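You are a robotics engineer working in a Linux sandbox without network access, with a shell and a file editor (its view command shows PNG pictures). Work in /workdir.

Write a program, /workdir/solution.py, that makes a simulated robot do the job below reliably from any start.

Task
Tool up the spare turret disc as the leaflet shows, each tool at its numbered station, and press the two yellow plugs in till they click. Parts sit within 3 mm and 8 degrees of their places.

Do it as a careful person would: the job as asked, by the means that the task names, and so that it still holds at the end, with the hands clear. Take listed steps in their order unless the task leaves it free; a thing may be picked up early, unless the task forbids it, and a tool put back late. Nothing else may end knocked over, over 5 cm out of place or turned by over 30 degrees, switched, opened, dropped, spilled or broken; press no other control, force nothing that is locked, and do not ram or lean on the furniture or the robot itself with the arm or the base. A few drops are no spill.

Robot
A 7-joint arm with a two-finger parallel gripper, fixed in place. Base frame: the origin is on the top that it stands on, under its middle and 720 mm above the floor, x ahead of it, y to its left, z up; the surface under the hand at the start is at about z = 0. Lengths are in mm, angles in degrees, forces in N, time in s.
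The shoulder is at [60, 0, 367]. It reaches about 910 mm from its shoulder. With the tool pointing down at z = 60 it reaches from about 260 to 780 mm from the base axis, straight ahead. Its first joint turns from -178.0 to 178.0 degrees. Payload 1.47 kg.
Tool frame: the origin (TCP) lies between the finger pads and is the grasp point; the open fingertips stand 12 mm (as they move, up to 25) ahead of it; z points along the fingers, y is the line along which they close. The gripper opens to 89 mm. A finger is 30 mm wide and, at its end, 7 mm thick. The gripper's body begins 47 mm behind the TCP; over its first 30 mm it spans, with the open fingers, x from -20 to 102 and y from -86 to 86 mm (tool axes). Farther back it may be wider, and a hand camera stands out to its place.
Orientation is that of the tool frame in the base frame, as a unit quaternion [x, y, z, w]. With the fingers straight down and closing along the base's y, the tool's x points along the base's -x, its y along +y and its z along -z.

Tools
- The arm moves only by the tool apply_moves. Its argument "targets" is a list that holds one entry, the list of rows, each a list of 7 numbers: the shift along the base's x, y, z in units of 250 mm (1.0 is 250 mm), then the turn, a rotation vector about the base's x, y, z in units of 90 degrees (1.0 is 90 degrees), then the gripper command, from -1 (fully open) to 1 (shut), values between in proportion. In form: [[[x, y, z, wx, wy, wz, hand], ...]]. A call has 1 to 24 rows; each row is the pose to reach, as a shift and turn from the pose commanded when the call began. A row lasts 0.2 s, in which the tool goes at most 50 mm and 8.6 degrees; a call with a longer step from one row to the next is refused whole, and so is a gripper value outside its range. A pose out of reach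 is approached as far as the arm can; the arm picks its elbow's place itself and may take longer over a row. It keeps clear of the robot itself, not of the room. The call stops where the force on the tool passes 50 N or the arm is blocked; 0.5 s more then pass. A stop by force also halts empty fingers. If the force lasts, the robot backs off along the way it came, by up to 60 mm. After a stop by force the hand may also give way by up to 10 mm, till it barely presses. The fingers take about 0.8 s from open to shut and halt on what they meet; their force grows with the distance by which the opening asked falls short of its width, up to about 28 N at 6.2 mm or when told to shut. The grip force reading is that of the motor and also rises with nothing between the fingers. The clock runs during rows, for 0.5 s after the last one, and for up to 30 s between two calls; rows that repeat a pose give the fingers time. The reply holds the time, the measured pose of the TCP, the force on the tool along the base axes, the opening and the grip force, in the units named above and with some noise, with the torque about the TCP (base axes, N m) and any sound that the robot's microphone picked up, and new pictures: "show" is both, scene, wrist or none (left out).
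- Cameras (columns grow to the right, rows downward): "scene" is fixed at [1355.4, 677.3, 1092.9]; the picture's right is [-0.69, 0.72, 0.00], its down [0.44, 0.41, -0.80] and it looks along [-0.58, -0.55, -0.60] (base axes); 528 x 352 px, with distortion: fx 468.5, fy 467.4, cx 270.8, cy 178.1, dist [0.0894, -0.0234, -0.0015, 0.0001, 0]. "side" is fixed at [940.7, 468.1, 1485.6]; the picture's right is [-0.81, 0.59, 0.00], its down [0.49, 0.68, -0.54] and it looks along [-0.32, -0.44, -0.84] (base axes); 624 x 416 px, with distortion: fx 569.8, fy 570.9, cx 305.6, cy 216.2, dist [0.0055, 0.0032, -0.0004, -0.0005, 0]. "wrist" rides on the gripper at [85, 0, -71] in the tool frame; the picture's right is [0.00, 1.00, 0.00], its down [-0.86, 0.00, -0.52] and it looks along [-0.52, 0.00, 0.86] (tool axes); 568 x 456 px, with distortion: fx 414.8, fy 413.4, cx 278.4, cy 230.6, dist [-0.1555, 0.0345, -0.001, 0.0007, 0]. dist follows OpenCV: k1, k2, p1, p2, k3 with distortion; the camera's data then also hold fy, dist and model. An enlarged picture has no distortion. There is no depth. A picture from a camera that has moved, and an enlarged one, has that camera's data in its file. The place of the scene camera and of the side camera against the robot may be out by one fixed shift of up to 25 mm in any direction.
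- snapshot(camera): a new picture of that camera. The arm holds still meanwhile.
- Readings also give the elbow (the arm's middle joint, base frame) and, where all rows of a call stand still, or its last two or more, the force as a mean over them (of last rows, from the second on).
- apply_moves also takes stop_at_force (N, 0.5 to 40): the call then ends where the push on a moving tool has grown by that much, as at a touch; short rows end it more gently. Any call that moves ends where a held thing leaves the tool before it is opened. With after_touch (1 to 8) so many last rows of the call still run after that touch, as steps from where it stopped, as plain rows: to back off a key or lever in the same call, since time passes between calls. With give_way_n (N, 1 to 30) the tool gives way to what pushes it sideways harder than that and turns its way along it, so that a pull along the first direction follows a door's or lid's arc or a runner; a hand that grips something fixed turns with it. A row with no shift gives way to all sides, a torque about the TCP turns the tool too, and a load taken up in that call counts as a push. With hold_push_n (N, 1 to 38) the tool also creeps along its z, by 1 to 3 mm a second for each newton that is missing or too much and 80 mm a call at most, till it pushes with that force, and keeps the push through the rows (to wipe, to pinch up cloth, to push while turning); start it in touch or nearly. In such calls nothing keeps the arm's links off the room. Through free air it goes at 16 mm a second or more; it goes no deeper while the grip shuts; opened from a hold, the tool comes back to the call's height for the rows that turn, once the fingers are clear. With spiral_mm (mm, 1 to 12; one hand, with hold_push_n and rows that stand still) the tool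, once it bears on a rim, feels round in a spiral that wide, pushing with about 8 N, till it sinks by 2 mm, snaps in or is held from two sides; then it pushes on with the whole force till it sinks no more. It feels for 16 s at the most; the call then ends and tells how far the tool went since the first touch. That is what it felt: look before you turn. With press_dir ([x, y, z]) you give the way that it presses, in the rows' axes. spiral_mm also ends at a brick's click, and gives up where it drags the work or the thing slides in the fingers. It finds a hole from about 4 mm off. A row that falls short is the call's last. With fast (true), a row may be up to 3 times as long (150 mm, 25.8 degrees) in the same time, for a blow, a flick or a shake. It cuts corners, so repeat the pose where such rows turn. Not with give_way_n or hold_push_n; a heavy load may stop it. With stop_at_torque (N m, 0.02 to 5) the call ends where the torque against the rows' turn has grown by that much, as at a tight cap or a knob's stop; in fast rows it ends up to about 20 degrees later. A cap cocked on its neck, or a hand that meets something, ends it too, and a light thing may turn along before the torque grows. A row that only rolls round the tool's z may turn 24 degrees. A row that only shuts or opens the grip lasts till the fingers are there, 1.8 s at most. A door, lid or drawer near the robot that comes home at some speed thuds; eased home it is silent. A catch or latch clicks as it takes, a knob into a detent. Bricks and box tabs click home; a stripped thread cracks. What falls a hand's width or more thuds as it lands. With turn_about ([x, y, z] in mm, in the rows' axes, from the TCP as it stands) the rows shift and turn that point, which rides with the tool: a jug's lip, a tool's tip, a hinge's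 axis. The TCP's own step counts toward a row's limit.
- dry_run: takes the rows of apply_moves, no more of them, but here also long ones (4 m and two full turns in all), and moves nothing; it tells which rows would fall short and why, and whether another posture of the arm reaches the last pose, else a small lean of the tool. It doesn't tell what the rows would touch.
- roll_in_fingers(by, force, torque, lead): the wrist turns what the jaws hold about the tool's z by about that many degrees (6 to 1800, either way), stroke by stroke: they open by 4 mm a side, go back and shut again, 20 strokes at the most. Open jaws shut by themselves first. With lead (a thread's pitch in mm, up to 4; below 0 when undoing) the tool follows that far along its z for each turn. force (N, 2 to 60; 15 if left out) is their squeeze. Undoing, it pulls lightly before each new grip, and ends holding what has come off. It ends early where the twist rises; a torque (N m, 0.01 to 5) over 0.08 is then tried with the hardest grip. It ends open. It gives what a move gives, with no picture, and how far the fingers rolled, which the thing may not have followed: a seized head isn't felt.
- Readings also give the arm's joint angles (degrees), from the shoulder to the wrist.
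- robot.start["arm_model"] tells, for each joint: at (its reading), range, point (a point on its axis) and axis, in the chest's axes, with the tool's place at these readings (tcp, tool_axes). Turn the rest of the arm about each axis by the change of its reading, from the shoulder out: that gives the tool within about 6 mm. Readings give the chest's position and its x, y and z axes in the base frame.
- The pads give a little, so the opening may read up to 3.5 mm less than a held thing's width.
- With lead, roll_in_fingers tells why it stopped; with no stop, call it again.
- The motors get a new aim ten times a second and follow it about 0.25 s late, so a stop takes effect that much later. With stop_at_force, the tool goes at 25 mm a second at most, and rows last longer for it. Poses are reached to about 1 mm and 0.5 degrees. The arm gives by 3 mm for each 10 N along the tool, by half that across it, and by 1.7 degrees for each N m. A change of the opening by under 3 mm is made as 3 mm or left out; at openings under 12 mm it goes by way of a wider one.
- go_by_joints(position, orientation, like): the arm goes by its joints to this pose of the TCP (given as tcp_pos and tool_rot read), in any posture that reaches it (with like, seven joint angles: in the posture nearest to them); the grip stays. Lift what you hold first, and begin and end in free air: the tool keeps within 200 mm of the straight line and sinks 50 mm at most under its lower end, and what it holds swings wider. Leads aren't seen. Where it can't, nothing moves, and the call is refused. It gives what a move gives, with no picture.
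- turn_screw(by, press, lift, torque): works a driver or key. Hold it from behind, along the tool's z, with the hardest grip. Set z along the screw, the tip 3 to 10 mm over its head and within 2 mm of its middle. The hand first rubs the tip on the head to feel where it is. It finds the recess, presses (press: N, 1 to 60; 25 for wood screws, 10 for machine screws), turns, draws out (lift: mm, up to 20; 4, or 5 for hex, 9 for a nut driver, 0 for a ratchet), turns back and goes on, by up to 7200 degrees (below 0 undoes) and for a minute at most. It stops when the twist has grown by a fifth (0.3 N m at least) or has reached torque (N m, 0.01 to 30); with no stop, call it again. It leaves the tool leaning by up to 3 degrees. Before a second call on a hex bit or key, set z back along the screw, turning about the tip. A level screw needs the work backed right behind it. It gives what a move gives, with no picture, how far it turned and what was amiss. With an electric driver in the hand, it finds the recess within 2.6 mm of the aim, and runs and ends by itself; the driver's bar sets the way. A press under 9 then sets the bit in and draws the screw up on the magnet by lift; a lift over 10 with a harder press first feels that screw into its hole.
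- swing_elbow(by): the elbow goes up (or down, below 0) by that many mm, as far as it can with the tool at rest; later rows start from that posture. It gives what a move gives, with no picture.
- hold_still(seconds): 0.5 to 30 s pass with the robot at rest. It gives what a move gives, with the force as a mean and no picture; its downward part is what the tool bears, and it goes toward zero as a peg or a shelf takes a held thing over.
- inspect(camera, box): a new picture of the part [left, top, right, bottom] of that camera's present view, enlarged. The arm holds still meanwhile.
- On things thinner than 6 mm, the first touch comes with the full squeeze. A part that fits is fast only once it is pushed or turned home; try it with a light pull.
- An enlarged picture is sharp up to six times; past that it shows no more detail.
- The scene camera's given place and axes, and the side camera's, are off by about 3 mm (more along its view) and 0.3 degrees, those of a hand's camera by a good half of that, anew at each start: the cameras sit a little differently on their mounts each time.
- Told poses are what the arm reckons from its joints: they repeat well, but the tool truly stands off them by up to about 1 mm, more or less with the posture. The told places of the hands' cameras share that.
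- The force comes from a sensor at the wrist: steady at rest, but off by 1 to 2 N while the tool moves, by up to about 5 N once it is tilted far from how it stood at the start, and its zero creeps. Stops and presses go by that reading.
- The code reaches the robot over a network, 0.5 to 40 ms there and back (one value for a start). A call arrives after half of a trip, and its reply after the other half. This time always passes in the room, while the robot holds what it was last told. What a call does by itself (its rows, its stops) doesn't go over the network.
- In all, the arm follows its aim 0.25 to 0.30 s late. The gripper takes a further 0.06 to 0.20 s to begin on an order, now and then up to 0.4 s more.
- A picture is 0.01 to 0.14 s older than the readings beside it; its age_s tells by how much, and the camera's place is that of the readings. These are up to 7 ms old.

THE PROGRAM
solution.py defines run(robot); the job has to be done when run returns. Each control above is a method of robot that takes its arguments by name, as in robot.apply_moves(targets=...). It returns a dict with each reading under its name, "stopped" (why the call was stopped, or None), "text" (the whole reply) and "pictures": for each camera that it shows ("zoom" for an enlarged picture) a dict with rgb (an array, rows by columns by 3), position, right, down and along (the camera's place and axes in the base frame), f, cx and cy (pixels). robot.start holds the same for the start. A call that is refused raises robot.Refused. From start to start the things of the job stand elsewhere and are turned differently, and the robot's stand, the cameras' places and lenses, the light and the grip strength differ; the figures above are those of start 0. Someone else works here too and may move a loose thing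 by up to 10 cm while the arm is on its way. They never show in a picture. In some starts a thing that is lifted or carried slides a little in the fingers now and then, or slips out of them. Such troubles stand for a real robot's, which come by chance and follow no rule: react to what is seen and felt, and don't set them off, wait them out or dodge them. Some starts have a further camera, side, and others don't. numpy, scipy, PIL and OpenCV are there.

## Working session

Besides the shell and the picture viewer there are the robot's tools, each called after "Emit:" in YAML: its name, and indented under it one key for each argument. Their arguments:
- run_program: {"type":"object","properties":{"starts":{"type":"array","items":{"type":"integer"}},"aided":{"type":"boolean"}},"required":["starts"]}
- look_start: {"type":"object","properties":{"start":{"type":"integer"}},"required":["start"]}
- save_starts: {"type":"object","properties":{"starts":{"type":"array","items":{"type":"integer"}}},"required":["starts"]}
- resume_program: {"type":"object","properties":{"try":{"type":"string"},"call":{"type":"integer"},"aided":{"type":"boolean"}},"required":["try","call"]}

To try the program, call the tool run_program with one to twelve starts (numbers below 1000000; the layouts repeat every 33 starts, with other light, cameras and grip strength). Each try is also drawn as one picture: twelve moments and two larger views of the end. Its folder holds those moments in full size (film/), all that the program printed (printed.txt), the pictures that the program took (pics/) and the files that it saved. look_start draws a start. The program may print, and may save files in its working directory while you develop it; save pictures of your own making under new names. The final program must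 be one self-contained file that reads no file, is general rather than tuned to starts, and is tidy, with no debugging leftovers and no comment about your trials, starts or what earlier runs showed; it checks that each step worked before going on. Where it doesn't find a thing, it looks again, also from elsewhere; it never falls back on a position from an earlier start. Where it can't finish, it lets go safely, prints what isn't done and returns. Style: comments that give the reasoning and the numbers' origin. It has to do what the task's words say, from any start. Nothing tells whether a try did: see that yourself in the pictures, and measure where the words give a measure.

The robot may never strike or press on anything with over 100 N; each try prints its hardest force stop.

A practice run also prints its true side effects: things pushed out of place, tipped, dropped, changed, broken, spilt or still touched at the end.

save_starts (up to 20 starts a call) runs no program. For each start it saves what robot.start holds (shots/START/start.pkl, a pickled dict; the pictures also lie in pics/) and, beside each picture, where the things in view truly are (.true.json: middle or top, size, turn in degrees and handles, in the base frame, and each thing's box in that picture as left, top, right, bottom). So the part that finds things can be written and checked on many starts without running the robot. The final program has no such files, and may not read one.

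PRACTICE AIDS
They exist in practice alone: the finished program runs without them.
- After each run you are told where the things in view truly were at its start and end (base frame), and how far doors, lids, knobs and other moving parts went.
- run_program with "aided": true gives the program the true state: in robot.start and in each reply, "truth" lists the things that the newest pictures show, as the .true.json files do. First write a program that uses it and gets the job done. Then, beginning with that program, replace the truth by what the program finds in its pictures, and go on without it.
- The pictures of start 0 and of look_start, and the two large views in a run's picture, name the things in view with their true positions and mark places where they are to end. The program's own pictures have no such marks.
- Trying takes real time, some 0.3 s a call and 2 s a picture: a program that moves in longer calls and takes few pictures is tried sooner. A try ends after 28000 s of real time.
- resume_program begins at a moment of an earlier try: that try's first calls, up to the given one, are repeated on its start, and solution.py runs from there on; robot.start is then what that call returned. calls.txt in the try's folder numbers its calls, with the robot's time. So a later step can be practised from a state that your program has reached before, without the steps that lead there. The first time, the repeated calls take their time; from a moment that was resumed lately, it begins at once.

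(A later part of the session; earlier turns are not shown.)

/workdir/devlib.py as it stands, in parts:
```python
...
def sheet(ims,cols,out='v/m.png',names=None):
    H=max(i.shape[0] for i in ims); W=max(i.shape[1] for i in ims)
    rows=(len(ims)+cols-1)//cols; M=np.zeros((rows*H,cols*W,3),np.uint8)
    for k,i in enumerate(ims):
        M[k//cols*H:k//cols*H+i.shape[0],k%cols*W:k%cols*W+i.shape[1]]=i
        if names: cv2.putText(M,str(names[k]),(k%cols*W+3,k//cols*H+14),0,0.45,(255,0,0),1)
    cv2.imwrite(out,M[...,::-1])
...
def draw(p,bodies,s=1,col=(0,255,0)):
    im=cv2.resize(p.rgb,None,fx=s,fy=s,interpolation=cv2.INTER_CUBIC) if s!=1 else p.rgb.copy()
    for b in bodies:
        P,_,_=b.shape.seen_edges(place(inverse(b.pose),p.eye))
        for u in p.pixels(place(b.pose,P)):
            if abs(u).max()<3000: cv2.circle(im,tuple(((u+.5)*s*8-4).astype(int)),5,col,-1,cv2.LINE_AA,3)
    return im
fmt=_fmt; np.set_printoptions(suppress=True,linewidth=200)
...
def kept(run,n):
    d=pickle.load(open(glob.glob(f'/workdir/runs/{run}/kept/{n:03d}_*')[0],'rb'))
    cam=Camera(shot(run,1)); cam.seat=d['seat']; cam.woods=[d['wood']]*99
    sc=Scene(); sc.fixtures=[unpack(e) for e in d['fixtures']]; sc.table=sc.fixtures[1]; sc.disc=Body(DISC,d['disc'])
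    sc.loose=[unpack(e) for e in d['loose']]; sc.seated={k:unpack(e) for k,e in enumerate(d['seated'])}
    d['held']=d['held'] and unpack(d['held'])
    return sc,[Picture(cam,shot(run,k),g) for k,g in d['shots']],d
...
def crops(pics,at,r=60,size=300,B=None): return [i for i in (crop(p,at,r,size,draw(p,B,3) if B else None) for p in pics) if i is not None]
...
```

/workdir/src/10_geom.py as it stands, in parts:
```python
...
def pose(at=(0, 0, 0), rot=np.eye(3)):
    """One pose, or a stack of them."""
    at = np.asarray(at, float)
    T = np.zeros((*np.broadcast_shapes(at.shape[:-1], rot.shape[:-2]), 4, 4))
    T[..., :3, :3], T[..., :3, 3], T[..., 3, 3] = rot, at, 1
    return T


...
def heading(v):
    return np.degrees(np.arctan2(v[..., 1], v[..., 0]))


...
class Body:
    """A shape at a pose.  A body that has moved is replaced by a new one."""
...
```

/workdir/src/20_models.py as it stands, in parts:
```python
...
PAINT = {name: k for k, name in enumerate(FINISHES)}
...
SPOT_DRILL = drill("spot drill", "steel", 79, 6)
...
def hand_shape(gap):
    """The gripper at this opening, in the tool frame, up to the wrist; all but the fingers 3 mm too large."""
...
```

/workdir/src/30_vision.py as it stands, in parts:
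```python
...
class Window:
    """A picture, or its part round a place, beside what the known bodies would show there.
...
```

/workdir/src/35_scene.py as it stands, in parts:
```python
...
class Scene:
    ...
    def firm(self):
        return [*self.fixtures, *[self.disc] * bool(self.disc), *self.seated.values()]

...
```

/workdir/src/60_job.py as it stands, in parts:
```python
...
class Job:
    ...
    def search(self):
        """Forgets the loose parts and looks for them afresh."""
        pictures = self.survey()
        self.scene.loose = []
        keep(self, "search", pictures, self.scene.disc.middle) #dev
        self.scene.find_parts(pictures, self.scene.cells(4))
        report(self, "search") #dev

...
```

```bash
cd /workdir; for s in 025_start27 025_start30 025_start31 025_start32 024_start16 024_start23; do for t in $(grep "TROUBLE.*slipped" runs/$s/log.txt | awk '{print $2}'); do echo "== $s $t"; awk -v t=$t '$2>=t-9 && $2<=t+0.1' runs/$s/moves.txt | cut -c1-200 | tail -3 | sed 's/\[[-0-9 ]*\] \(heard\|stop\)/\1/';  awk -v t=$t '$2>=t-30 && $2<=t+12' runs/$s/log.txt | grep "grasp\|TROUBLE" | cut -c1-100; done; done
```

```text
== 025_start27 494.2
297  491.7 1 [0.0 0.0 0.0] [0.0 0.0 0.0]  -> [56.1, -217.7, 60.4] [-0.6, -0.4, 0.1] 27.9 [-76 6 -12 172 8 11 -6]
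298  493.1 4 [0.0 0.0 35.0] [0.0 0.0 -0.0]  -> [56.5, -217.9, 95.7] [-0.5, 0.0, -0.9] 27.9 [-76 -7 -17 173 -7 21 4]
299  494.2 2 [0.0 0.0 15.8] [0.0 -0.0 -0.0]  -> [56.1, -217.9, 111.2] [-0.3, -0.1, 0.0] 0.0 stopped in row 2: the held thing left the tool; the commanded pose is now the meas
293  481.6 grasp 28 [3.2 -0.0 54.1] lean 7.50 7.50 gap 46.00 46.00 short 1.23 [-91 6 -0 172 -0 10 -0
299  494.2 TROUBLE the sleeve slipped out of the fingers
== 025_start30 255.7
150  252.8 1 [0.0 0.0 0.0] [0.0 0.0 0.0]  -> [691.8, -152.2, 59.4] [0.0, 0.1, 0.4] 39.7 [-18 62 9 66 -15 59 -31]
151  254.2 4 [0.0 0.0 35.0] [-0.0 0.0 0.0]  -> [691.9, -152.3, 93.5] [0.0, 0.2, -2.7] 39.7 [-18 58 9 67 -14 62 -31]
152  255.7 17 [-492.3 -37.2 39.6] [-0.3 -0.3 -116.1]  -> [558.5, -236.8, 141.1] [-0.2, 0.2, 0.1] 0.0 stopped in row 5: the held thing left the tool; the commanded pose is now 
146  241.8 grasp 40 [-0.9 0.0 58.0] lean 7.50 7.50 gap 58.00 58.00 short 1.09 [-11 61 -2 67 -4 58 -3
152  255.7 TROUBLE the round holder slipped out of the fingers
161  267.1 grasp 40 [-0.9 -0.0 58.0] lean 7.50 7.50 gap 58.00 58.00 short 1.09 [-20 67 -3 58 -5 53 -
== 025_start30 343.6
203  340.7 2 [-0.5 0.2 -79.7] [-0.4 0.2 0.1] {'stop_at_force': 7} -> [750.2, -214.7, 29.4] [-0.6, 0.7, 0.4] 58.1 [-40 70 24 89 -14 -16 -24]
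204  342.4 1 [0.0 0.0 0.0] [0.0 0.0 0.0]  -> [750.2, -214.8, 29.7] [-0.6, 0.5, 0.3] 40.0 [-40 70 24 89 -14 -16 -24]
205  343.6 4 [0.0 0.0 35.0] [0.0 0.0 0.0]  -> [749.4, -214.4, 63.6] [-0.6, 0.6, 0.0] 28.1 stopped in row 4: the held thing left the tool; the commanded pose is now the measu
199  333.3 grasp 40 [8.9 0.0 57.1] lean 45.13 45.00 gap 58.00 58.00 short 3.92 [-40 71 25 89 -13 -16
205  343.6 TROUBLE the round holder slipped out of the fingers
== 025_start31 157.9
 88  155.2 1 [0.0 0.0 0.0] [0.0 0.0 0.0]  -> [577.5, -25.9, 59.9] [0.6, 0.4, 0.6] 36.1 [-27 39 24 115 -29 31 -114]
 89  156.6 4 [0.0 0.0 35.0] [-0.0 -0.0 -0.0]  -> [576.9, -25.2, 95.2] [0.4, 0.2, -4.7] 36.1 [-29 34 27 116 -26 35 -116]
 90  157.9 13 [-125.7 -134.4 41.5] [-3.3 0.6 -95.5]  -> [542.1, -72.9, 99.9] [0.7, 0.4, -0.2] 0.0 stopped in row 4: the held thing left the tool; the commanded pose is now t
 83  141.6 grasp 36 [1.0 0.0 59.4] lean 0.00 0.00 gap 54.00 54.00 short 0.00 [-3 36 0 117 0 28 -134]
 90  157.9 TROUBLE the square holder slipped out of the fingers
== 025_start31 188.5
102  185.5 2 [0.3 -0.6 -78.9] [-0.2 0.1 1.1] {'stop_at_force': 7} -> [728.1, -421.9, 59.2] [0.7, -0.3, 0.5] 59.9 [-25 77 -9 49 -18 32 -128]
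103  187.2 1 [0.0 0.0 0.0] [0.0 0.0 0.0]  -> [728.4, -422.4, 59.8] [0.3, -0.6, 0.4] 43.1 [-25 76 -9 49 -18 32 -128]
104  188.5 4 [0.0 0.0 35.0] [0.0 0.0 0.0]  -> [729.1, -422.1, 94.8] [0.7, -0.1, 0.4] 31.1 stopped in row 4: the held thing left the tool; the commanded pose is now the measu
 99  174.0 grasp 42 [1.0 -33.4 58.6] lean 30.00 30.00 gap 60.00 60.00 short 2.86 [-24 77 -11 49 -15 
104  188.5 TROUBLE the square holder slipped out of the fingers
== 025_start31 573.5
322  570.2 1 [0.0 0.0 0.0] [0.0 0.0 0.0]  -> [-34.9, -203.9, 48.5] [0.1, 0.3, 0.0] 28.0 [-116 10 0 170 -4 7 1]
323  571.6 4 [0.0 0.0 35.0] [0.0 -0.0 -0.0]  -> [-34.6, -204.7, 84.0] [0.0, 0.5, -1.1] 28.0 [-116 -2 1 171 -1 18 -0]
324  573.5 12 [344.4 -75.2 77.0] [0.2 -0.1 68.1]  -> [169.7, -310.0, 184.4] [0.4, 0.5, 0.2] 0.0 stopped in row 7: the held thing left the tool; the commanded pose is now the me
318  560.3 grasp 28 [1.2 0.0 48.2] lean 7.50 7.50 gap 46.00 46.00 short 7.29 [-114 10 -1 170 -1 8 -1
324  573.5 TROUBLE the sleeve slipped out of the fingers
== 025_start32 383.9
200  381.4 4 [0.0 0.0 35.0] [0.0 -0.0 -0.0]  -> [338.3, -107.6, 93.9] [0.0, 0.0, -3.2] 39.7 [-28 6 6 158 6 24 16]
201  382.4 2 [0.0 0.0 4.9] [0.0 0.0 0.0]  -> [339.3, -107.9, 99.2] [-0.3, 0.3, -3.3] 39.7 [-28 4 6 158 6 25 16]
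202  383.9 8 [-129.9 -171.4 36.0] [-0.1 0.1 -32.0]  -> [291.8, -201.3, 168.9] [0.3, 0.2, -0.2] 0.0 stopped in row 4: the held thing left the tool; the commanded pose is now the
195  369.6 grasp 40 [-0.9 -0.0 58.0] lean 7.50 7.50 gap 58.00 58.00 short 1.09 [-25 14 3 157 7 16 15
202  383.9 TROUBLE the round holder slipped out of the fingers
== 025_start32 638.5
352  636.4 2 [1.9 1.4 -19.1] [0.6 0.1 -0.2]  -> [301.6, -189.1, 167.4] [-1.7, -1.2, 0.4] 13.2 [-62 -14 26 161 11 33 -0]
354  637.5 2 [-0.1 -1.9 -5.6] [-0.4 -0.8 0.2]  -> [300.6, -191.6, 162.2] [-1.5, -0.6, 0.9] 13.2 [-62 -13 26 162 11 30 -1]
355  638.5 13 [0.0 0.0 -37.7] [-0.0 -0.0 -0.0] {'stop_at_force': 8} -> [301.3, -191.3, 152.8] [0.0, 0.5, 0.4] 0.0 stopped in row 3: the held thing left the tool; the commande
343  617.1 grasp 12 [-0.0 -0.0 61.9] lean 0.00 0.00 gap 30.00 30.00 short 6.50 [-101 10 -0 164 -0 6 
355  638.5 TROUBLE the spot drill slipped out of the fingers
== 024_start16 524.6
317  521.7 1 [0.0 0.0 0.0] [0.0 0.0 0.0]  -> [13.3, -465.0, 79.6] [0.7, 0.3, -0.4] 24.4 [-95 30 -1 121 2 37 3]
318  523.0 4 [0.0 0.0 35.0] [0.0 -0.0 -0.0]  -> [13.2, -465.3, 114.4] [0.9, 0.5, -1.7] 24.4 [-94 25 -2 122 2 41 3]
319  524.6 7 [186.9 95.5 88.4] [-0.1 -0.1 25.2]  -> [161.6, -402.6, 187.8] [0.8, 0.5, -0.7] 0.0 stopped in row 5: the held thing left the tool; the commanded pose is now the measu
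313  510.8 grasp 25.00 [1.2 0.0 79.1] lean 7.50 7.50 gap 43.00 43.00 short 0.00 [-96 30 0 121 1 37 4
319  524.6 TROUBLE the countersink slipped out of the fingers
== 024_start23 272.2
163  269.4 2 [-0.6 0.1 -79.8] [-0.2 -0.0 0.2] {'stop_at_force': 7} -> [582.6, 491.1, 56.7] [0.0, 0.2, 0.1] 58.0 [40 66 5 61 -6 45 2]
164  270.6 1 [0.0 0.0 0.0] [0.0 0.0 0.0]  -> [582.6, 491.2, 56.6] [0.0, -0.7, 0.2] 40.0 [40 67 5 60 -6 46 2]
165  272.2 4 [0.0 0.0 35.0] [0.0 -0.0 0.0]  -> [582.5, 491.0, 91.5] [-0.2, 0.3, 0.0] 0.0 stopped in row 4: the held thing left the tool; the commanded pose is now the measured one
160  263.1 grasp 40 [0.9 0.0 58.0] lean 7.50 7.50 gap 58.00 58.00 short 1.09 [43 66 0 60 0 46 -1] [1
165  272.2 TROUBLE the round holder slipped out of the fingers
174  281.7 grasp 40 [-3.9 -0.0 55.1] lean 30.00 30.00 gap 58.00 58.00 short 6.64 [30 77 1 51 1 22 -2
== 024_start23 523.5
309  521.0 4 [0.0 0.0 35.0] [0.0 -0.0 0.0]  -> [275.2, -132.7, 82.8] [-0.3, 0.0, -1.1] 27.6 [-10 1 -22 172 -0 8 20]
310  522.0 2 [0.0 0.0 22.7] [0.0 -0.0 0.0]  -> [275.2, -132.6, 105.6] [0.1, 0.1, -1.0] 27.6 [-6 -8 -30 172 -16 15 31]
311  523.5 8 [81.3 153.6 55.6] [0.2 -0.1 51.4]  -> [335.2, -52.1, 142.5] [-0.3, -0.2, -0.2] 0.0 stopped in row 4: the held thing left the tool; the commanded pose is now the 
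303  505.9 grasp 28 [10.0 -0.0 48.5] lean 0.00 0.00 gap 46.00 46.00 short 5.82 [-32 13 -0 170 0 -3 2
311  523.5 TROUBLE the sleeve slipped out of the fingers
```

```bash
cd /workdir && t=$(grep -m1 "TROUBLE the spot" runs/025_start32/log.txt | awk '{print $2}'); awk -v t=$t '$2>=t' runs/025_start32/log.txt | grep -v "close .*T0/0 dy0 0$\|by way of\| final \| held \| hole " | cut -c1-150 | head -70
```

```text
355  638.5 TROUBLE the spot drill slipped out of the fingers
360  644.5 kept 81 close pics [118, 119]
360  644.5     close MISSING spot drill [272.0, -222.0, 79.0] T51
360  644.5 ==== spot drill at station 1
368  662.4 kept 82 close pics [120, 121]
368  662.4     close EXTRA spot drill [-12.8 -638.8 23.5] T91 (486.75 0.49 0.43)
368  662.4 direct inf
368  662.4 TROUBLE the hand can't get at the spot drill
369  666.0 ==== spot drill at station 1
375  674.0 kept 83 close pics [122, 123]
375  674.0     close EXTRA spot drill [77.9 -645.4 33.5] T89 (639.26 0.40 0.51)
381  682.5 kept 84 close pics [124, 125]
386  690.5 kept 85 close pics [126, 127]
386  690.5     close twist drill [ 119 -286   66] e[-0.6 -0.5 1.7] T0/0 dy0 (1045.33 0.78 0.58)
386  690.5     close thread tap [  63 -286   56] e[-1.1 -0.3 25.3] T0/0 dy0 (944.34 0.72 0.49)
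386  690.5     close EXTRA spot drill [83.7 -307.1 2.8] T90 (210.41 0.38 0.71)
386  690.5 direct inf
386  690.5 direct inf
386  690.5 grasp 12 [2.4 0.0 62.9] lean 15.00 15.00 gap 30.00 30.00 short 0.00 [-75 14 -2 151 -7 30 -8] [-92 35 -0 114 -1 46 -2]
389  701.5 kept 86 hover pics [128]
389  701.5 hover [0.7 -1.8 0.0] 0.62 0.65 615.07 twist [119.0, -286.0, 66.0] y180 T0
390  705.4 TROUBLE the hand met something on its way down to the twist drill
391  706.9 ==== spot drill at station 1
396  713.6 kept 87 close pics [129, 130]
396  713.6     close EXTRA spot drill [-17.3 -306.1 0.3] T89 (135.12 0.30 0.66)
396  713.6 direct inf
396  713.6 direct inf
396  713.6 grasp 12 [2.4 0.0 56.0] lean 15.00 15.00 gap 30.00 30.00 short 0.00 [-95 11 3 154 13 30 15] [-92 36 -0 114 -1 45 -2]
398  721.7 kept 88 hover pics [131]
398  721.7 hover [-1.3 0.7 0.0] 0.30 0.09 657.45 thread[63.0, -286.0, 56.0] y180 T0
400  726.7 gap 11.90 [0.0 -0.0 -0.3]
407  734.7 ==== spot drill at station 1
412  741.2 kept 90 close pics [133, 134]
436  772.5 kept 91 search pics [135, 136, 137, 138, 139, 140, 141, 142, 143, 144, 145, 146]
436  772.5     search spot drill [ 272 -222   79] e[-0.2 10.8 -18.4] T85/51 dy0 (1215.19 0.49 0.44)
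436  772.5     search thread tap [  28 -512    6] e[2.1 2.3 6.4] T90/90 dy0 (2663.14 0.55 0.76)
436  772.5     search EXTRA spot drill [135.8 -639.9 29.7] T90 (644.56 0.42 0.58)
436  772.5 ==== spot drill at station 1
440  791.3 kept 92 close pics [147, 148]
440  791.3     close MISSING spot drill [272.0, -222.0, 79.0] T51
445  803.3 kept 93 close pics [149, 150]
449  809.8 kept 94 close pics [151, 152]
473  837.8 kept 95 search pics [153, 154, 155, 156, 157, 158, 159, 160, 161, 162, 163, 164]
473  837.8     search MISSING spot drill [272.0, -222.0, 79.0] T51
473  837.8     search thread tap [  28 -512    6] e[2.0 2.5 6.4] T92/90 dy0 (2821.47 0.55 0.74)
473  837.8     search EXTRA spot drill [-15.5 -639.3 31.4] T89 (687.03 0.49 0.60)
473  837.8     search EXTRA spot drill [66.5 -640.3 22.6] T90 (474.22 0.43 0.49)
473  837.8 ==== spot drill at station 1
478  862.7 kept 96 close pics [165, 166]
478  862.7 ==== thread tap at station 7
483  872.4 kept 97 close pics [167, 168]
483  872.4     close thread tap [  28 -512    6] e[-0.6 -0.9 0.8] T90/90 dy0 (1797.11 0.84 0.71)
483  872.4 direct 5.59
483  872.4 grasp 12 [-25.0 0.0 53.2] lean 23.40 67.50 gap 30.00 30.00 short 13.72 [-93 53 -0 87 -1 63 -2] [-7 52 -11 93 -35 91 151]
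485  875.0 kept 98 hover pics [169]
485  875.0 hover [-0.2 -1.7 0.0] 0.82 0.90 917.71 thread[28.0, -512.0, 6.0] y-1 T90
487  880.0 gap 11.90 [-0.1 0.0 0.2]
495  890.4 aim [-0.4 -0.5] short 14.38
496  893.9 left 15.53 brass [389.0, -280.0, 77.0] y120 T0 round [390.0, -280.0, 52.0] y43 T0 thread[391.0, -280.0, 154.0] y-78 T1
499  896.6 kept 101 after pics [172]
499  896.6 after False 0.70 210.85 brass [390.0, -280.0, 77.0] y120 T0 round [390.0, -280.0, 52.0] y43 T0 thread[390.0, -280.0, 107.0] y-90 T0
504  902.2 kept 102 close pics [173, 174]
504  902.2 claimed thread tap at station 7
504  902.2 ==== twist drill at station 3
508  909.1 kept 103 close pics [175, 176]
508  909.1     close twist drill [ 119 -286   66] e[-1.0 -0.2 1.9] T0/0 dy0 (712.64 0.67 0.56)
508  909.1 direct 0.81
508  909.1 grasp 12 [5.3 0.0 70.3] lean 7.50 7.50 gap 30.00 30.00 short 0.00 [-79 9 0 157 2 21 4] [-62 2 -0 153 -0 33 -1]
510  914.1 kept 104 hover pics [177]
510  914.1 hover [0.1 -1.7 0.0] 0.55 0.65 598.65 twist [119.0, -286.0, 66.0] y180 T0
```

```bash
cd /workdir && awk '$2>=610 && $2<=640' runs/025_start32/log.txt | cut -c1-170; awk '$2>=620 && $2<=640' runs/025_start32/moves.txt | cut -c1-130; python3 - <<'E'
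from devlib import *
ims=[]; run='025_start32'
for n in (79,80,81,92):
    sc,pics,d=kept(run,n)
    at=[272,-222,79] if n>80 else [300,-190,140]
    ims+=crops(pics,at,90,330)
for n in (82,83,85,87):
    sc,pics,d=kept(run,n)
    ims+=crops(pics,d['about'],90,330,[b for b in sc.loose if b.shape is SPOT_DRILL])[:1]
sheet(ims,5); print(len(hand_shape(30).shell))
E
```

```text
339  611.4 kept 76 after pics [112]
339  611.4 after True 0.67 501.67 round [300.0, -370.0, 52.0] y175 T0 counte[299.0, -370.0, 100.0] y4 T0 brass [299.0, -370.0, 77.0] y-112 T0
339  611.4 ==== spot drill at station 1
343  617.1 kept 77 close pics [113, 114]
343  617.1     close spot drill [   7 -286   45] e[-0.7 0.2 0.9] T0/0 dy0 (268.38 0.41 0.48)
343  617.1     close thread tap [  63 -286   56] e[0.1 0.3 1.2] T0/0 dy0 (983.94 0.88 0.66)
343  617.1     close EXTRA spot drill [-16.8 -307.4 3.2] T89 (305.39 0.41 0.76)
343  617.1 direct 1.71
343  617.1 grasp 12 [-0.0 -0.0 61.9] lean 0.00 0.00 gap 30.00 30.00 short 6.50 [-101 10 -0 164 -0 6 24] [-38 -4 0 162 -0 21 6]
345  624.3 kept 78 hover pics [115]
345  624.3 hover [-0.7 -0.3 0.0] 0.59 0.59 324.01 spot d[7.0, -286.0, 45.0] y180 T0
347  629.5 gap 11.90 [-0.4 0.0 -0.5]
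351  635.2 kept 79 held pics [116]
351  635.2 held (0.31 (0.25 362.93)) choice 0 0.00 moved [-0.5 -0.3 0.5] 0.48 ERR 
351  635.2 hole [1.6 1.3 0.0] 0.48 (0.86 392.97)
353  636.4 kept 80 held pics [117]
353  636.4 held (0.19 (0.00 358.71)) choice 0 0.00 moved [-0.3 0.2 0.2] -0.89 ERR 
353  636.4 hole [0.9 -0.7 0.0] 0.68 (0.85 344.72)
354  637.5 aim [-0.7 -0.5] short 7.72
355  638.5   .. stopped in row 3: the held thing left the tool; the commanded pose is now the measured one
355  638.5 TROUBLE the spot drill slipped out of the fingers
344  624.3 8 [69.3 8.1 -14.9] [-8.0 13.4 47.5]  -> [6.7, -285.9, 148.8] [0.2, 0.6, -0.4] 30.0 [-103 -12 3 165 2 27 23]
346  628.1 2 [-1.1 -0.2 -80.4] [-0.1 0.1 -0.4] {'stop_at_force': 7} -> [5.4, -286.5, 67.9] [0.2, 0.6, -0.2] 30.0 [-102 10 1 164 -1
347  629.5 1 [0.0 0.0 0.0] [0.0 0.0 0.0]  -> [5.7, -286.1, 67.9] [0.6, 0.2, 0.2] 11.9 [-102 10 1 164 -1 6 25]
348  630.8 4 [0.0 0.0 35.0] [0.0 0.0 -0.0]  -> [5.8, -285.6, 102.6] [0.3, 0.7, -0.9] 11.6 [-102 -0 2 165 0 15 24]
349  631.8 2 [0.0 0.0 15.9] [0.0 -0.0 0.0]  -> [5.6, -286.1, 119.0] [0.4, 0.6, -1.1] 11.6 [-102 -5 1 165 1 19 24]
350  635.2 14 [294.3 95.5 67.0] [-0.1 0.0 80.4]  -> [300.2, -190.5, 186.1] [-2.0, -1.2, -0.1] 12.7 [-62 -18 25 160 12 37 -2]
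352  636.4 2 [1.9 1.4 -19.1] [0.6 0.1 -0.2]  -> [301.6, -189.1, 167.4] [-1.7, -1.2, 0.4] 13.2 [-62 -14 26 161 11 33 -0]
354  637.5 2 [-0.1 -1.9 -5.6] [-0.4 -0.8 0.2]  -> [300.6, -191.6, 162.2] [-1.5, -0.6, 0.9] 13.2 [-62 -13 26 162 11 30 -1]
355  638.5 13 [0.0 0.0 -37.7] [-0.0 -0.0 -0.0] {'stop_at_force': 8} -> [301.3, -191.3, 152.8] [0.0, 0.5, 0.4] 0.0 [-62 -11 26 162 
356  640.0 5 [0.0 0.0 50.0] [-0.0 0.0 0.0]  -> [301.5, -190.7, 202.8] [0.0, 0.7, -0.7] 0.0 [-60 -22 23 160 13 41 -3]
1915
```

View /workdir/v/m.png

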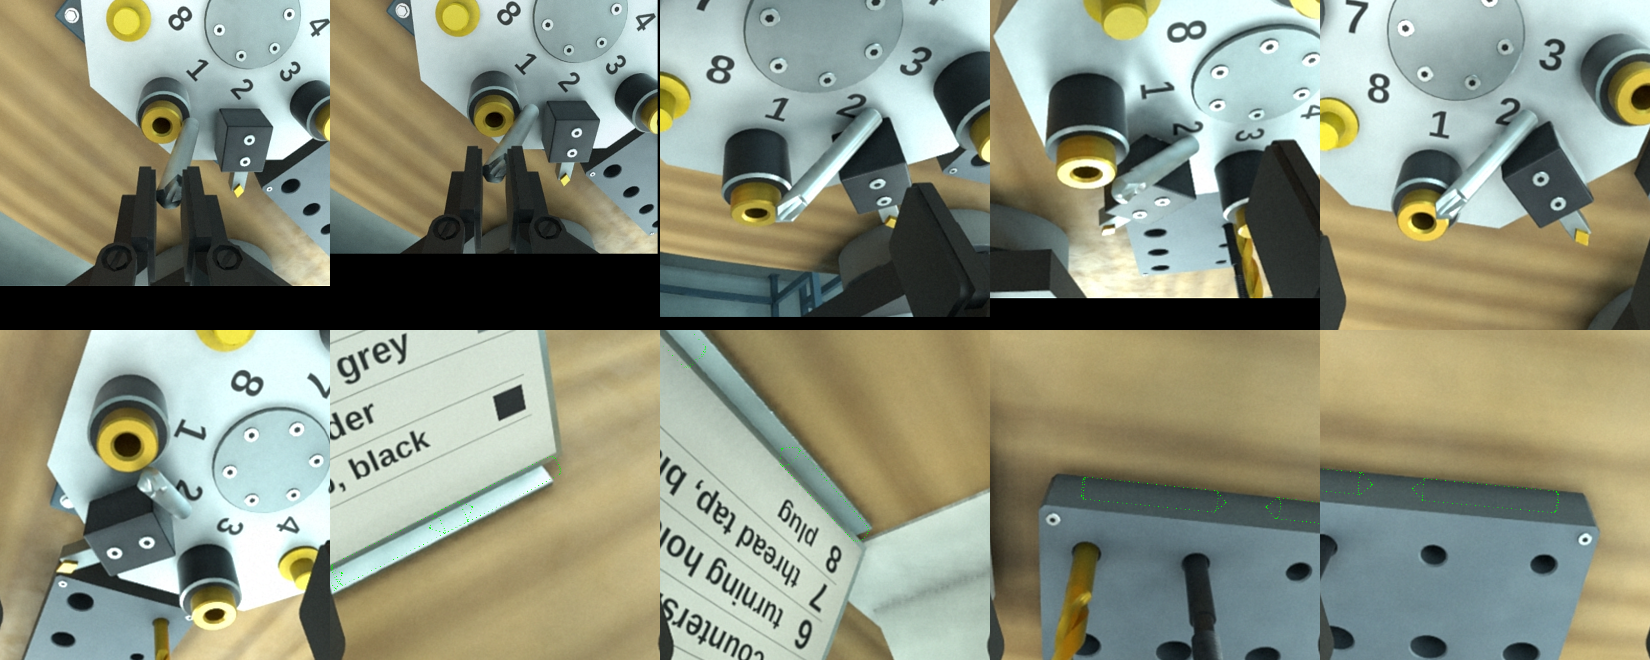

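```bash
cd /workdir
python3 - <<'E'
import re,glob,collections,numpy as np
R=collections.defaultdict(list)
for f in sorted(glob.glob('/workdir/runs/02[345]_*/log.txt')):
    kind=None
    for l in open(f):
        m=re.search(r'==== (\w+)',l)
        if m: kind=m[1]
        m=re.search(r'held \((\S+) \((\S+) (\S+)\)\) choice (\d+) (\S+) moved \[(.*?)\] (\S+) ERR (.*)',l)
        if m:
            mv=np.array(m[6].split(),float); R[kind].append((float(m[1]),float(m[2]),float(m[3])))
            if int(m[4]) or np.abs(mv).max()>3 or float(m[1])<0.35 or float(m[2])<0.3: print(f.split('/')[3],kind,l[4:].strip()[:130])
for k,v in R.items(): v=np.array(v); print(k,len(v),np.percentile(v,[0,5,50],axis=0).round(2).T.tolist())
E
```

```text
023_start12 round 388.5 held (0.66 (0.29 301.04)) choice 0 0.00 moved [-0.1 -0.2 0.0] 0.57 ERR [-0.0 1.5 0.4] T0/1
023_start2 round 368.2 held (0.25 (0.65 1580.97)) choice 7 0.44 moved [0.1 0.8 -4.3] 0.22 ERR [0.8 -0.1 -0.2] T0/0
023_start6 plug 123.7 held (0.62 (0.23 515.92)) choice 0 0.00 moved [-0.3 0.4 -0.3] -0.82 ERR [-0.6 1.7 -0.0] T1/1
023_start6 plug 124.9 held (0.58 (0.17 492.32)) choice 0 0.00 moved [0.0 -0.0 -0.1] 0.31 ERR [-0.9 1.7 -0.2] T0/1
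023_start6 sleeve 381.9 held (0.74 (0.00 0.00)) choice 0 0.00 moved [0.4 -0.4 0.1] -0.08 ERR [-0.1 0.9 -0.1] T0/1
023_start6 spot 516.8 held (0.72 (0.00 0.00)) choice 0 0.00 moved [0.3 -0.3 -0.4] 0.79 ERR [-0.3 0.6 0.7] T0/0
023_start7 thread 670.4 held (0.33 (0.68 332.89)) choice 0 0.00 moved [0.2 0.2 0.1] 0.46 ERR [1.3 -0.1 23.7] T0/0
023_start8 round 355.7 held (0.95 (0.07 547.76)) choice 0 0.00 moved [0.0 0.0 -0.4] -0.07 ERR [-1.5 -0.6 -0.0] T89/90
023_start9 plug 127.6 held (0.67 (0.25 510.76)) choice 0 0.00 moved [-0.0 0.0 -0.4] -0.01 ERR [0.2 0.1 1.2] T0/0
023_start9 plug 128.8 held (0.64 (0.13 462.80)) choice 0 0.00 moved [-0.0 -0.0 -0.1] 0.16 ERR [0.0 0.3 0.9] T0/0
023_start9 round 349.3 held (0.76 (0.06 513.02)) choice 0 0.00 moved [-0.0 -0.1 -0.0] 0.07 ERR [0.1 -0.2 0.7] T0/0
024_start15 round 309.1 held (0.26 (0.67 1262.42)) choice 7 0.33 moved [-0.0 0.5 -6.3] -0.72 ERR [-0.1 0.9 0.1] T0/1
024_start16 plug 115.5 held (0.55 (0.24 491.31)) choice 0 0.00 moved [-0.1 0.1 -0.4] -0.52 ERR [-0.2 0.9 0.5] T0/0
024_start16 plug 116.6 held (0.60 (0.13 474.41)) choice 0 0.00 moved [0.2 -0.1 0.1] 0.23 ERR [-0.4 1.0 0.2] T0/1
024_start18 plug 120.5 held (0.59 (0.25 496.66)) choice 0 0.00 moved [0.0 -0.1 -1.0] 0.13 ERR [-0.6 0.2 0.9] T0/0
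024_start18 plug 121.7 held (0.66 (0.12 413.69)) choice 0 0.00 moved [0.0 -0.0 0.0] 0.06 ERR [-0.8 -0.4 0.3] T0/1
024_start18 sleeve 542.6 held (0.75 (0.00 0.00)) choice 0 0.00 moved [0.1 -0.1 -0.6] 0.52 ERR [0.2 -1.0 0.7] T0/0
024_start18 sleeve 543.8 held (0.77 (0.00 0.00)) choice 0 0.00 moved [-0.3 -0.1 0.1] -0.01 ERR [-0.3 -0.2 1.0] T0/1
024_start18 sleeve 613.9 held (0.83 (0.00 0.00)) choice 0 0.00 moved [0.2 0.1 -0.5] 0.39 ERR [-0.7 -0.1 1.0] T0/0
024_start18 sleeve 614.9 held (0.84 (0.00 1.56)) choice 0 0.00 moved [-0.0 -0.0 0.0] 0.07 ERR [-0.8 -0.9 0.5] T0/0
024_start18 thread 749.7 held (0.32 (0.65 397.99)) choice 0 0.00 moved [0.4 -0.1 -0.3] 2.92 ERR
024_start18 thread 750.9 held (0.22 (0.46 406.57)) choice 10 0.04 moved [-1.2 1.0 -3.4] -13.83 ERR
024_start18 twist 832.3 held (0.64 (0.83 120.57)) choice 7 0.00 moved [-0.1 0.3 -3.6] -0.51 ERR [-1.1 0.4 -2.1] T0/0
024_start19 countersink 563.5 held (0.44 (0.67 583.83)) choice 7 0.00 moved [-0.7 0.6 -3.0] -0.90 ERR [-1.4 0.6 -0.8] T1/0
024_start19 twist 663.1 held (0.68 (0.92 169.68)) choice 8 0.01 moved [0.4 0.0 -4.6] -3.80 ERR [0.0 -0.4 -4.1] T3/1
024_start20 square 189.0 held (0.44 (0.67 1650.34)) choice 2 0.06 moved [-0.2 0.0 0.6] 1.79 ERR [-0.1 -0.4 -0.4] T1/0
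024_start23 round 249.3 held (0.15 (0.58 1413.02)) choice 7 0.56 moved [-0.0 -0.0 -6.6] 0.30 ERR [-0.2 -1.4 -0.4] T0/0
024_start23 sleeve 560.1 held (0.78 (0.00 0.00)) choice 0 0.00 moved [-0.1 0.1 -0.1] 1.14 ERR [-0.7 -0.1 -0.1] T1/1
024_start23 sleeve 561.4 held (0.78 (0.00 0.00)) choice 0 0.00 moved [-0.0 0.1 0.0] 0.06 ERR [-1.4 0.2 0.1] T0/0
024_start24 round 396.0 held (0.16 (0.49 1032.40)) choice 23 0.11 moved [-3.2 -0.9 -9.2] 8.70 ERR [11.2 3.2 -11.5] T8/37
025_start26 square 298.0 held (0.60 (0.00 0.00)) choice 0 0.00 moved [-0.1 0.7 0.0] -0.28 ERR [1.6 0.8 0.7] T0/0
025_start26 square 299.2 held (0.62 (0.00 0.00)) choice 0 0.00 moved [0.1 0.1 0.0] 0.06 ERR [1.5 0.9 0.8] T0/0
025_start27 twist 648.7 held (0.57 (0.89 320.10)) choice 8 0.00 moved [0.1 -0.4 -5.2] -2.81 ERR [-0.7 -0.9 -3.4] T3/0
025_start28 plug 118.9 held (0.59 (0.23 425.51)) choice 0 0.00 moved [0.1 -0.0 0.1] 0.09 ERR [-1.2 0.1 0.3] T0/2
025_start29 square 226.7 held (0.60 (0.29 430.85)) choice 0 0.00 moved [-0.1 0.2 -0.0] 0.15 ERR [-0.3 0.2 -0.3] T0/1
025_start31 square 307.7 held (0.66 (0.00 0.00)) choice 0 0.00 moved [0.7 1.1 0.4] -1.76 ERR [0.1 -0.0 1.5] T1/1
025_start31 sleeve 637.9 held (0.69 (0.00 0.00)) choice 0 0.00 moved [-0.2 0.6 0.3] -0.34 ERR [-0.7 0.1 1.1] T0/1
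025_start31 countersink 677.1 held (0.41 (0.88 188.97)) choice 9 0.02 moved [1.2 -2.3 -2.2] 6.07 ERR [0.6 -1.3 -1.8] T5/2
025_start31 spot 784.9 held (0.43 (0.17 475.90)) choice 0 0.00 moved [0.2 -0.0 -0.4] 0.42 ERR [-1.1 -0.2 23.9] T0/1
025_start31 spot 786.1 held (0.45 (0.10 466.39)) choice 21 0.08 moved [0.1 -0.1 -13.0] 0.72 ERR [0.2 -0.4 11.1] T0/1
025_start32 plug 138.6 held (0.57 (0.23 421.67)) choice 0 0.00 moved [0.6 -0.6 0.9] -0.38 ERR [1.5 -2.0 2.5] T0/1
025_start32 round 347.7 held (0.78 (0.95 1189.65)) choice 0 0.00 moved [1.3 -0.3 3.1] -1.41 ERR [0.9 -0.5 3.2] T1/1
025_start32 countersink 602.1 held (0.33 (0.68 587.92)) choice 0 0.00 moved [-0.1 -0.4 -0.1] 0.62 ERR [-0.6 -0.8 1.3] T0/1
025_start32 spot 635.2 held (0.31 (0.25 362.93)) choice 0 0.00 moved [-0.5 -0.3 0.5] 0.48 ERR
025_start32 spot 636.4 held (0.19 (0.00 358.71)) choice 0 0.00 moved [-0.3 0.2 0.2] -0.89 ERR
plug 124 [[0.45, 0.55, 0.66], [0.12, 0.23, 0.48], [380.19, 401.26, 476.83]]
square 135 [[0.41, 0.45, 0.57], [0.0, 0.52, 0.87], [0.0, 103.09, 1492.73]]
round 261 [[0.15, 0.6, 0.71], [0.06, 0.43, 0.84], [71.85, 308.51, 1370.19]]
sleeve 240 [[0.58, 0.63, 0.7], [0.0, 0.69, 0.89], [0.0, 102.56, 691.9]]
countersink 62 [[0.33, 0.42, 0.56], [0.53, 0.61, 0.7], [89.87, 151.04, 551.81]]
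spot 59 [[0.19, 0.45, 0.62], [0.0, 0.16, 0.7], [0.0, 61.34, 304.18]]
thread 64 [[0.22, 0.42, 0.59], [0.46, 0.57, 0.71], [108.81, 267.16, 386.61]]
twist 58 [[0.49, 0.57, 0.75], [0.39, 0.7, 0.86], [40.32, 64.88, 155.08]]
```

```bash
cd /workdir && cat > t16.py <<'E'
from devlib import *
def held_ids(run,t0,t1): return [int(l.split()[3]) for l in open(f'runs/{run}/log.txt') if ' kept ' in l and ' held ' in l and t0<=float(l.split()[1])<=t1]
if __name__=='__main__':
  ims=[]
  for run,t in (('023_start7',670.4),('025_start31',784.9),('024_start18',749.7),('025_start32',635.2),('024_start24',396),('025_start32',602.1)):
    n=held_ids(run,t-.1,t+.1)[0]; print(run,n)
    sc,pics,d=kept(run,n); p=pics[0]
    ims.append(draw(p,[Body(d['held'].shape,p.hand.pose@d['held'].pose)],2)[100:800,300:850])
  sheet(ims,3)
E
python3 t16.py
```

```text
023_start7 85
025_start31 97
024_start18 97
025_start32 79
024_start24 44
025_start32 74
```

View /workdir/v/m.png

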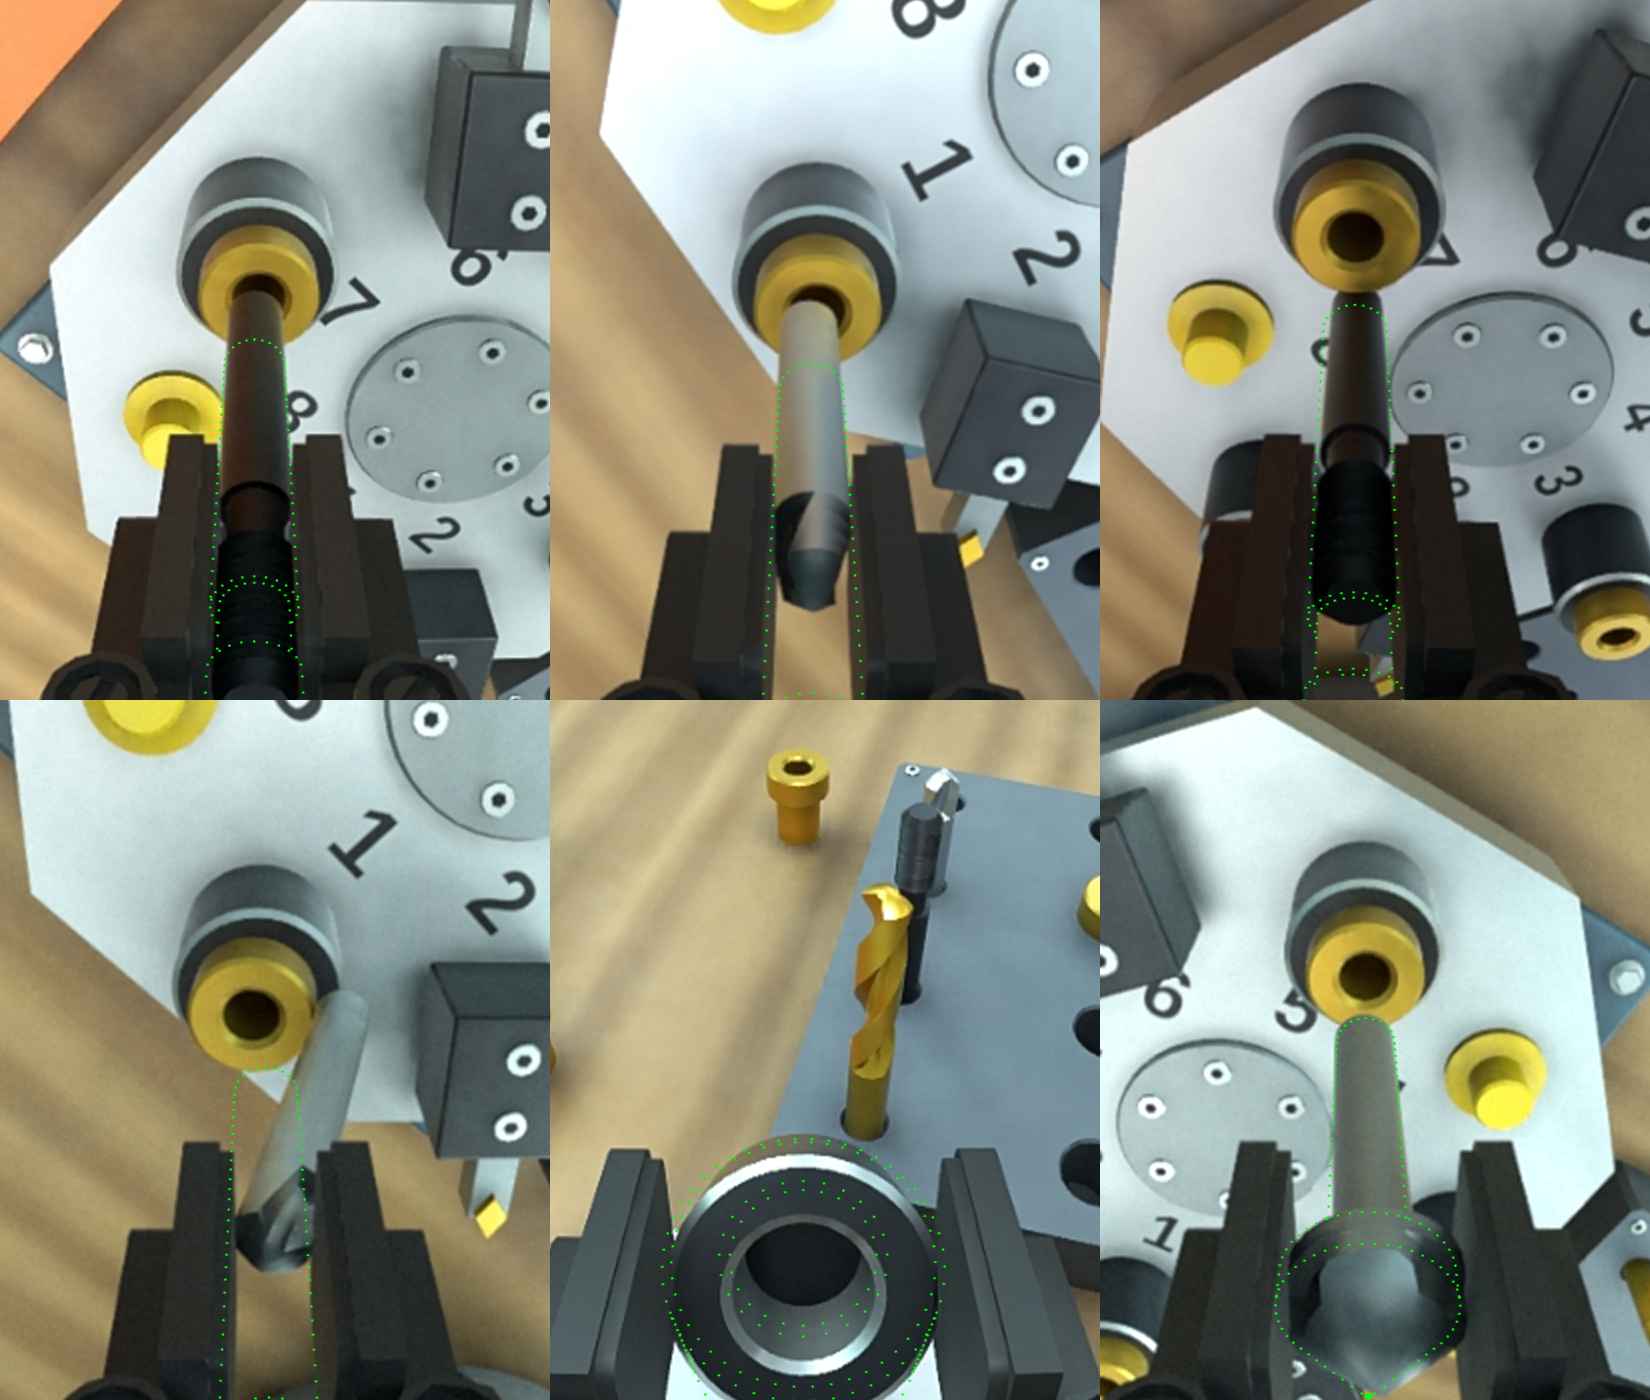

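```bash
cd /workdir && python3 - <<'E'
from devlib import *
ims=[]; run='025_start32'
for n in (82,83):
    sc,pics,d=kept(run,n)
    for p in pics:
        w=Window(p,sc.firm(),cells=600); lab=w.paint.reshape(w.size[::-1]); im=p.rgb.copy()
        im[lab==PAINT['any']]=im[lab==PAINT['any']]*.6+np.array([100,0,0]); e=cv2.dilate(lab,np.ones((2,2)))!=lab; im[e]=(0,255,0); ims.append(im)
    print([ (fmt(b.pose[:3,3]),heading(b.pose[:3,0])) for b in sc.fixtures])
sheet(ims,2)
E
grep -h "EXTRA" runs/02[345]*/log.txt | awk '{$1="";$2="";print}' | cut -c1-90 | sort | awk '{print}' | head -70
```

```text
[('[0.0 0.0 0.0]', np.float64(0.0)), ('[305.0 -325.0 0.0]', np.float64(0.0)), ('[583.1 -248.8 0.0]', np.float64(-179.90987239252837)), ('[32.9 -247.4 0.0]', np.float64(-0.17146543109042917)), ('[398.7 -501.0 0.0]', np.float64(0.8277939309542639)), ('[75.8 -635.5 0.0]', np.float64(-0.0696852858394758))]
[('[0.0 0.0 0.0]', np.float64(0.0)), ('[305.0 -325.0 0.0]', np.float64(0.0)), ('[583.1 -248.8 0.0]', np.float64(-179.90987239252837)), ('[32.9 -247.4 0.0]', np.float64(-0.17146543109042917)), ('[398.7 -501.0 0.0]', np.float64(0.8277939309542639)), ('[75.8 -635.5 0.0]', np.float64(-0.0696852858394758))]
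  close EXTRA spot drill [-12.8 -638.8 23.5] T91 (486.75 0.49 0.43)
  close EXTRA spot drill [-121.0 -638.3 30.7] T99 (490.73 0.53 0.43)
  close EXTRA spot drill [-14.8 -642.4 29.6] T89 (611.15 0.53 0.44)
  close EXTRA spot drill [-16.8 -307.4 3.2] T89 (305.39 0.41 0.76)
  close EXTRA spot drill [-17.3 -306.1 0.3] T89 (135.12 0.30 0.66)
  close EXTRA spot drill [-172.1 -249.8 16.2] T76 (152.49 0.40 0.57)
  close EXTRA spot drill [-94.2 -641.6 29.6] T93 (666.76 0.60 0.39)
  close EXTRA spot drill [224.6 -210.8 87.4] T11 (312.65 0.37 0.31)
  close EXTRA spot drill [380.6 -281.5 7.1] T91 (620.94 0.69 0.39)
  close EXTRA spot drill [77.9 -645.4 33.5] T89 (639.26 0.40 0.51)
  close EXTRA spot drill [83.7 -307.1 2.8] T90 (210.41 0.38 0.71)
  close EXTRA thread tap [-126.5 -312.7 21.3] T111 (467.63 0.63 0.32)
  close EXTRA thread tap [-178.5 -258.4 29.2] T89 (983.69 0.66 0.41)
  close EXTRA thread tap [-70.4 -254.5 7.8] T90 (492.23 0.46 0.57)
  search EXTRA countersink [237.6 -540.5 30.2] T86 (3321.89 0.74 0.37)
  search EXTRA countersink [241.7 -543.9 52.4] T85 (3517.34 0.79 0.30)
  search EXTRA countersink [247.5 -556.2 83.9] T99 (3886.64 0.78 0.31)
  search EXTRA countersink [291.8 -204.5 93.4] T0 (315.55 0.29 0.37)
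  search EXTRA countersink [305.8 -538.1 74.5] T84 (2772.79 0.76 0.30)
  search EXTRA countersink [328.5 -539.8 72.7] T98 (3070.07 0.67 0.31)
  search EXTRA countersink [337.8 -526.8 46.7] T81 (3155.10 0.81 0.33)
  search EXTRA spot drill [-0.1 -307.4 33.7] T90 (3901.02 0.94 0.36)
  search EXTRA spot drill [-1.8 -642.4 29.0] T91 (723.53 0.48 0.49)
  search EXTRA spot drill [-111.0 -639.8 30.6] T86 (762.30 0.53 0.39)
  search EXTRA spot drill [-119.0 -307.6 34.7] T89 (3255.19 0.94 0.36)
  search EXTRA spot drill [-119.5 -639.1 28.2] T90 (659.32 0.57 0.38)
  search EXTRA spot drill [-12.1 -307.3 34.0] T89 (3703.06 0.94 0.37)
  search EXTRA spot drill [-122.2 -307.6 34.5] T89 (3200.86 0.94 0.38)
  search EXTRA spot drill [-123.2 -307.4 34.3] T87 (3907.80 0.94 0.35)
  search EXTRA spot drill [-123.4 -307.0 34.2] T86 (3913.37 0.94 0.33)
  search EXTRA spot drill [-124.2 -307.5 34.0] T88 (3345.19 0.94 0.33)
  search EXTRA spot drill [-124.5 -307.6 34.4] T89 (3224.76 0.94 0.40)
  search EXTRA spot drill [-126.7 -307.6 35.0] T90 (3916.01 0.94 0.31)
  search EXTRA spot drill [-128.5 -307.8 35.0] T89 (3938.80 0.94 0.32)
  search EXTRA spot drill [-131.0 -307.6 34.5] T89 (3212.56 0.94 0.36)
  search EXTRA spot drill [-131.4 -307.4 34.7] T90 (3938.96 0.94 0.35)
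  search EXTRA spot drill [-131.5 -307.3 34.1] T90 (3731.83 0.93 0.43)
  search EXTRA spot drill [-15.5 -639.3 31.4] T89 (687.03 0.49 0.60)
  search EXTRA spot drill [-17.4 -640.7 30.2] T90 (797.98 0.57 0.71)
  search EXTRA spot drill [-5.6 -307.4 34.0] T89 (3662.40 0.94 0.43)
  search EXTRA spot drill [-51.9 -642.3 30.6] T89 (715.83 0.52 0.62)
  search EXTRA spot drill [-57.5 -642.1 29.7] T91 (700.66 0.48 0.46)
  search EXTRA spot drill [-6.7 -307.8 34.8] T89 (3259.78 0.94 0.37)
  search EXTRA spot drill [-69.9 -636.5 64.9] T12 (308.95 0.46 0.43)
  search EXTRA spot drill [0.5 -307.6 34.4] T90 (3384.48 0.94 0.42)
  search EXTRA spot drill [0.7 -307.4 34.1] T90 (3548.38 0.93 0.45)
  search EXTRA spot drill [1.2 -307.9 34.6] T89 (3242.16 0.94 0.46)
  search EXTRA spot drill [1.3 -307.5 33.9] T90 (3915.61 0.94 0.38)
  search EXTRA spot drill [1.4 -307.3 33.7] T91 (3003.71 0.93 0.45)
  search EXTRA spot drill [100.2 -367.2 14.6] T89 (1673.04 0.68 0.31)
  search EXTRA spot drill [100.3 -368.0 14.8] T89 (1799.47 0.71 0.34)
  search EXTRA spot drill [101.8 -370.4 14.9] T91 (1827.38 0.69 0.31)
  search EXTRA spot drill [105.0 -373.0 14.7] T89 (1789.18 0.70 0.32)
  search EXTRA spot drill [105.7 -373.4 15.3] T91 (1800.98 0.74 0.35)
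  search EXTRA spot drill [106.4 -373.8 15.1] T90 (1769.86 0.69 0.34)
  search EXTRA spot drill [135.8 -639.9 29.7] T90 (644.56 0.42 0.58)
  search EXTRA spot drill [137.8 -639.8 29.0] T88 (690.63 0.44 0.64)
  search EXTRA spot drill [227.3 -554.3 57.8] T89 (2668.97 0.85 0.34)
  search EXTRA spot drill [227.8 -554.8 58.8] T89 (3227.72 0.84 0.33)
  search EXTRA spot drill [230.0 -542.5 25.7] T90 (2763.42 0.76 0.54)
  search EXTRA spot drill [230.9 -552.2 77.9] T84 (3453.99 0.80 0.31)
  search EXTRA spot drill [234.7 -539.6 30.9] T84 (2882.87 0.74 0.45)
  search EXTRA spot drill [248.8 -547.4 79.6] T84 (3341.06 0.86 0.33)
  search EXTRA spot drill [249.2 -547.1 79.6] T85 (3390.09 0.85 0.33)
  search EXTRA spot drill [27.6 -642.4 30.8] T90 (773.57 0.53 0.64)
  search EXTRA spot drill [273.6 -212.3 60.8] T86 (1254.04 0.48 0.44)
  search EXTRA spot drill [292.3 -184.7 14.2] T90 (1763.36 0.72 0.36)
  search EXTRA spot drill [294.6 -186.6 14.6] T90 (1734.85 0.72 0.35)
  search EXTRA spot drill [295.3 -188.7 14.7] T88 (1547.26 0.67 0.36)
  search EXTRA spot drill [295.9 -191.1 50.0] T89 (934.29 0.46 0.50)
```

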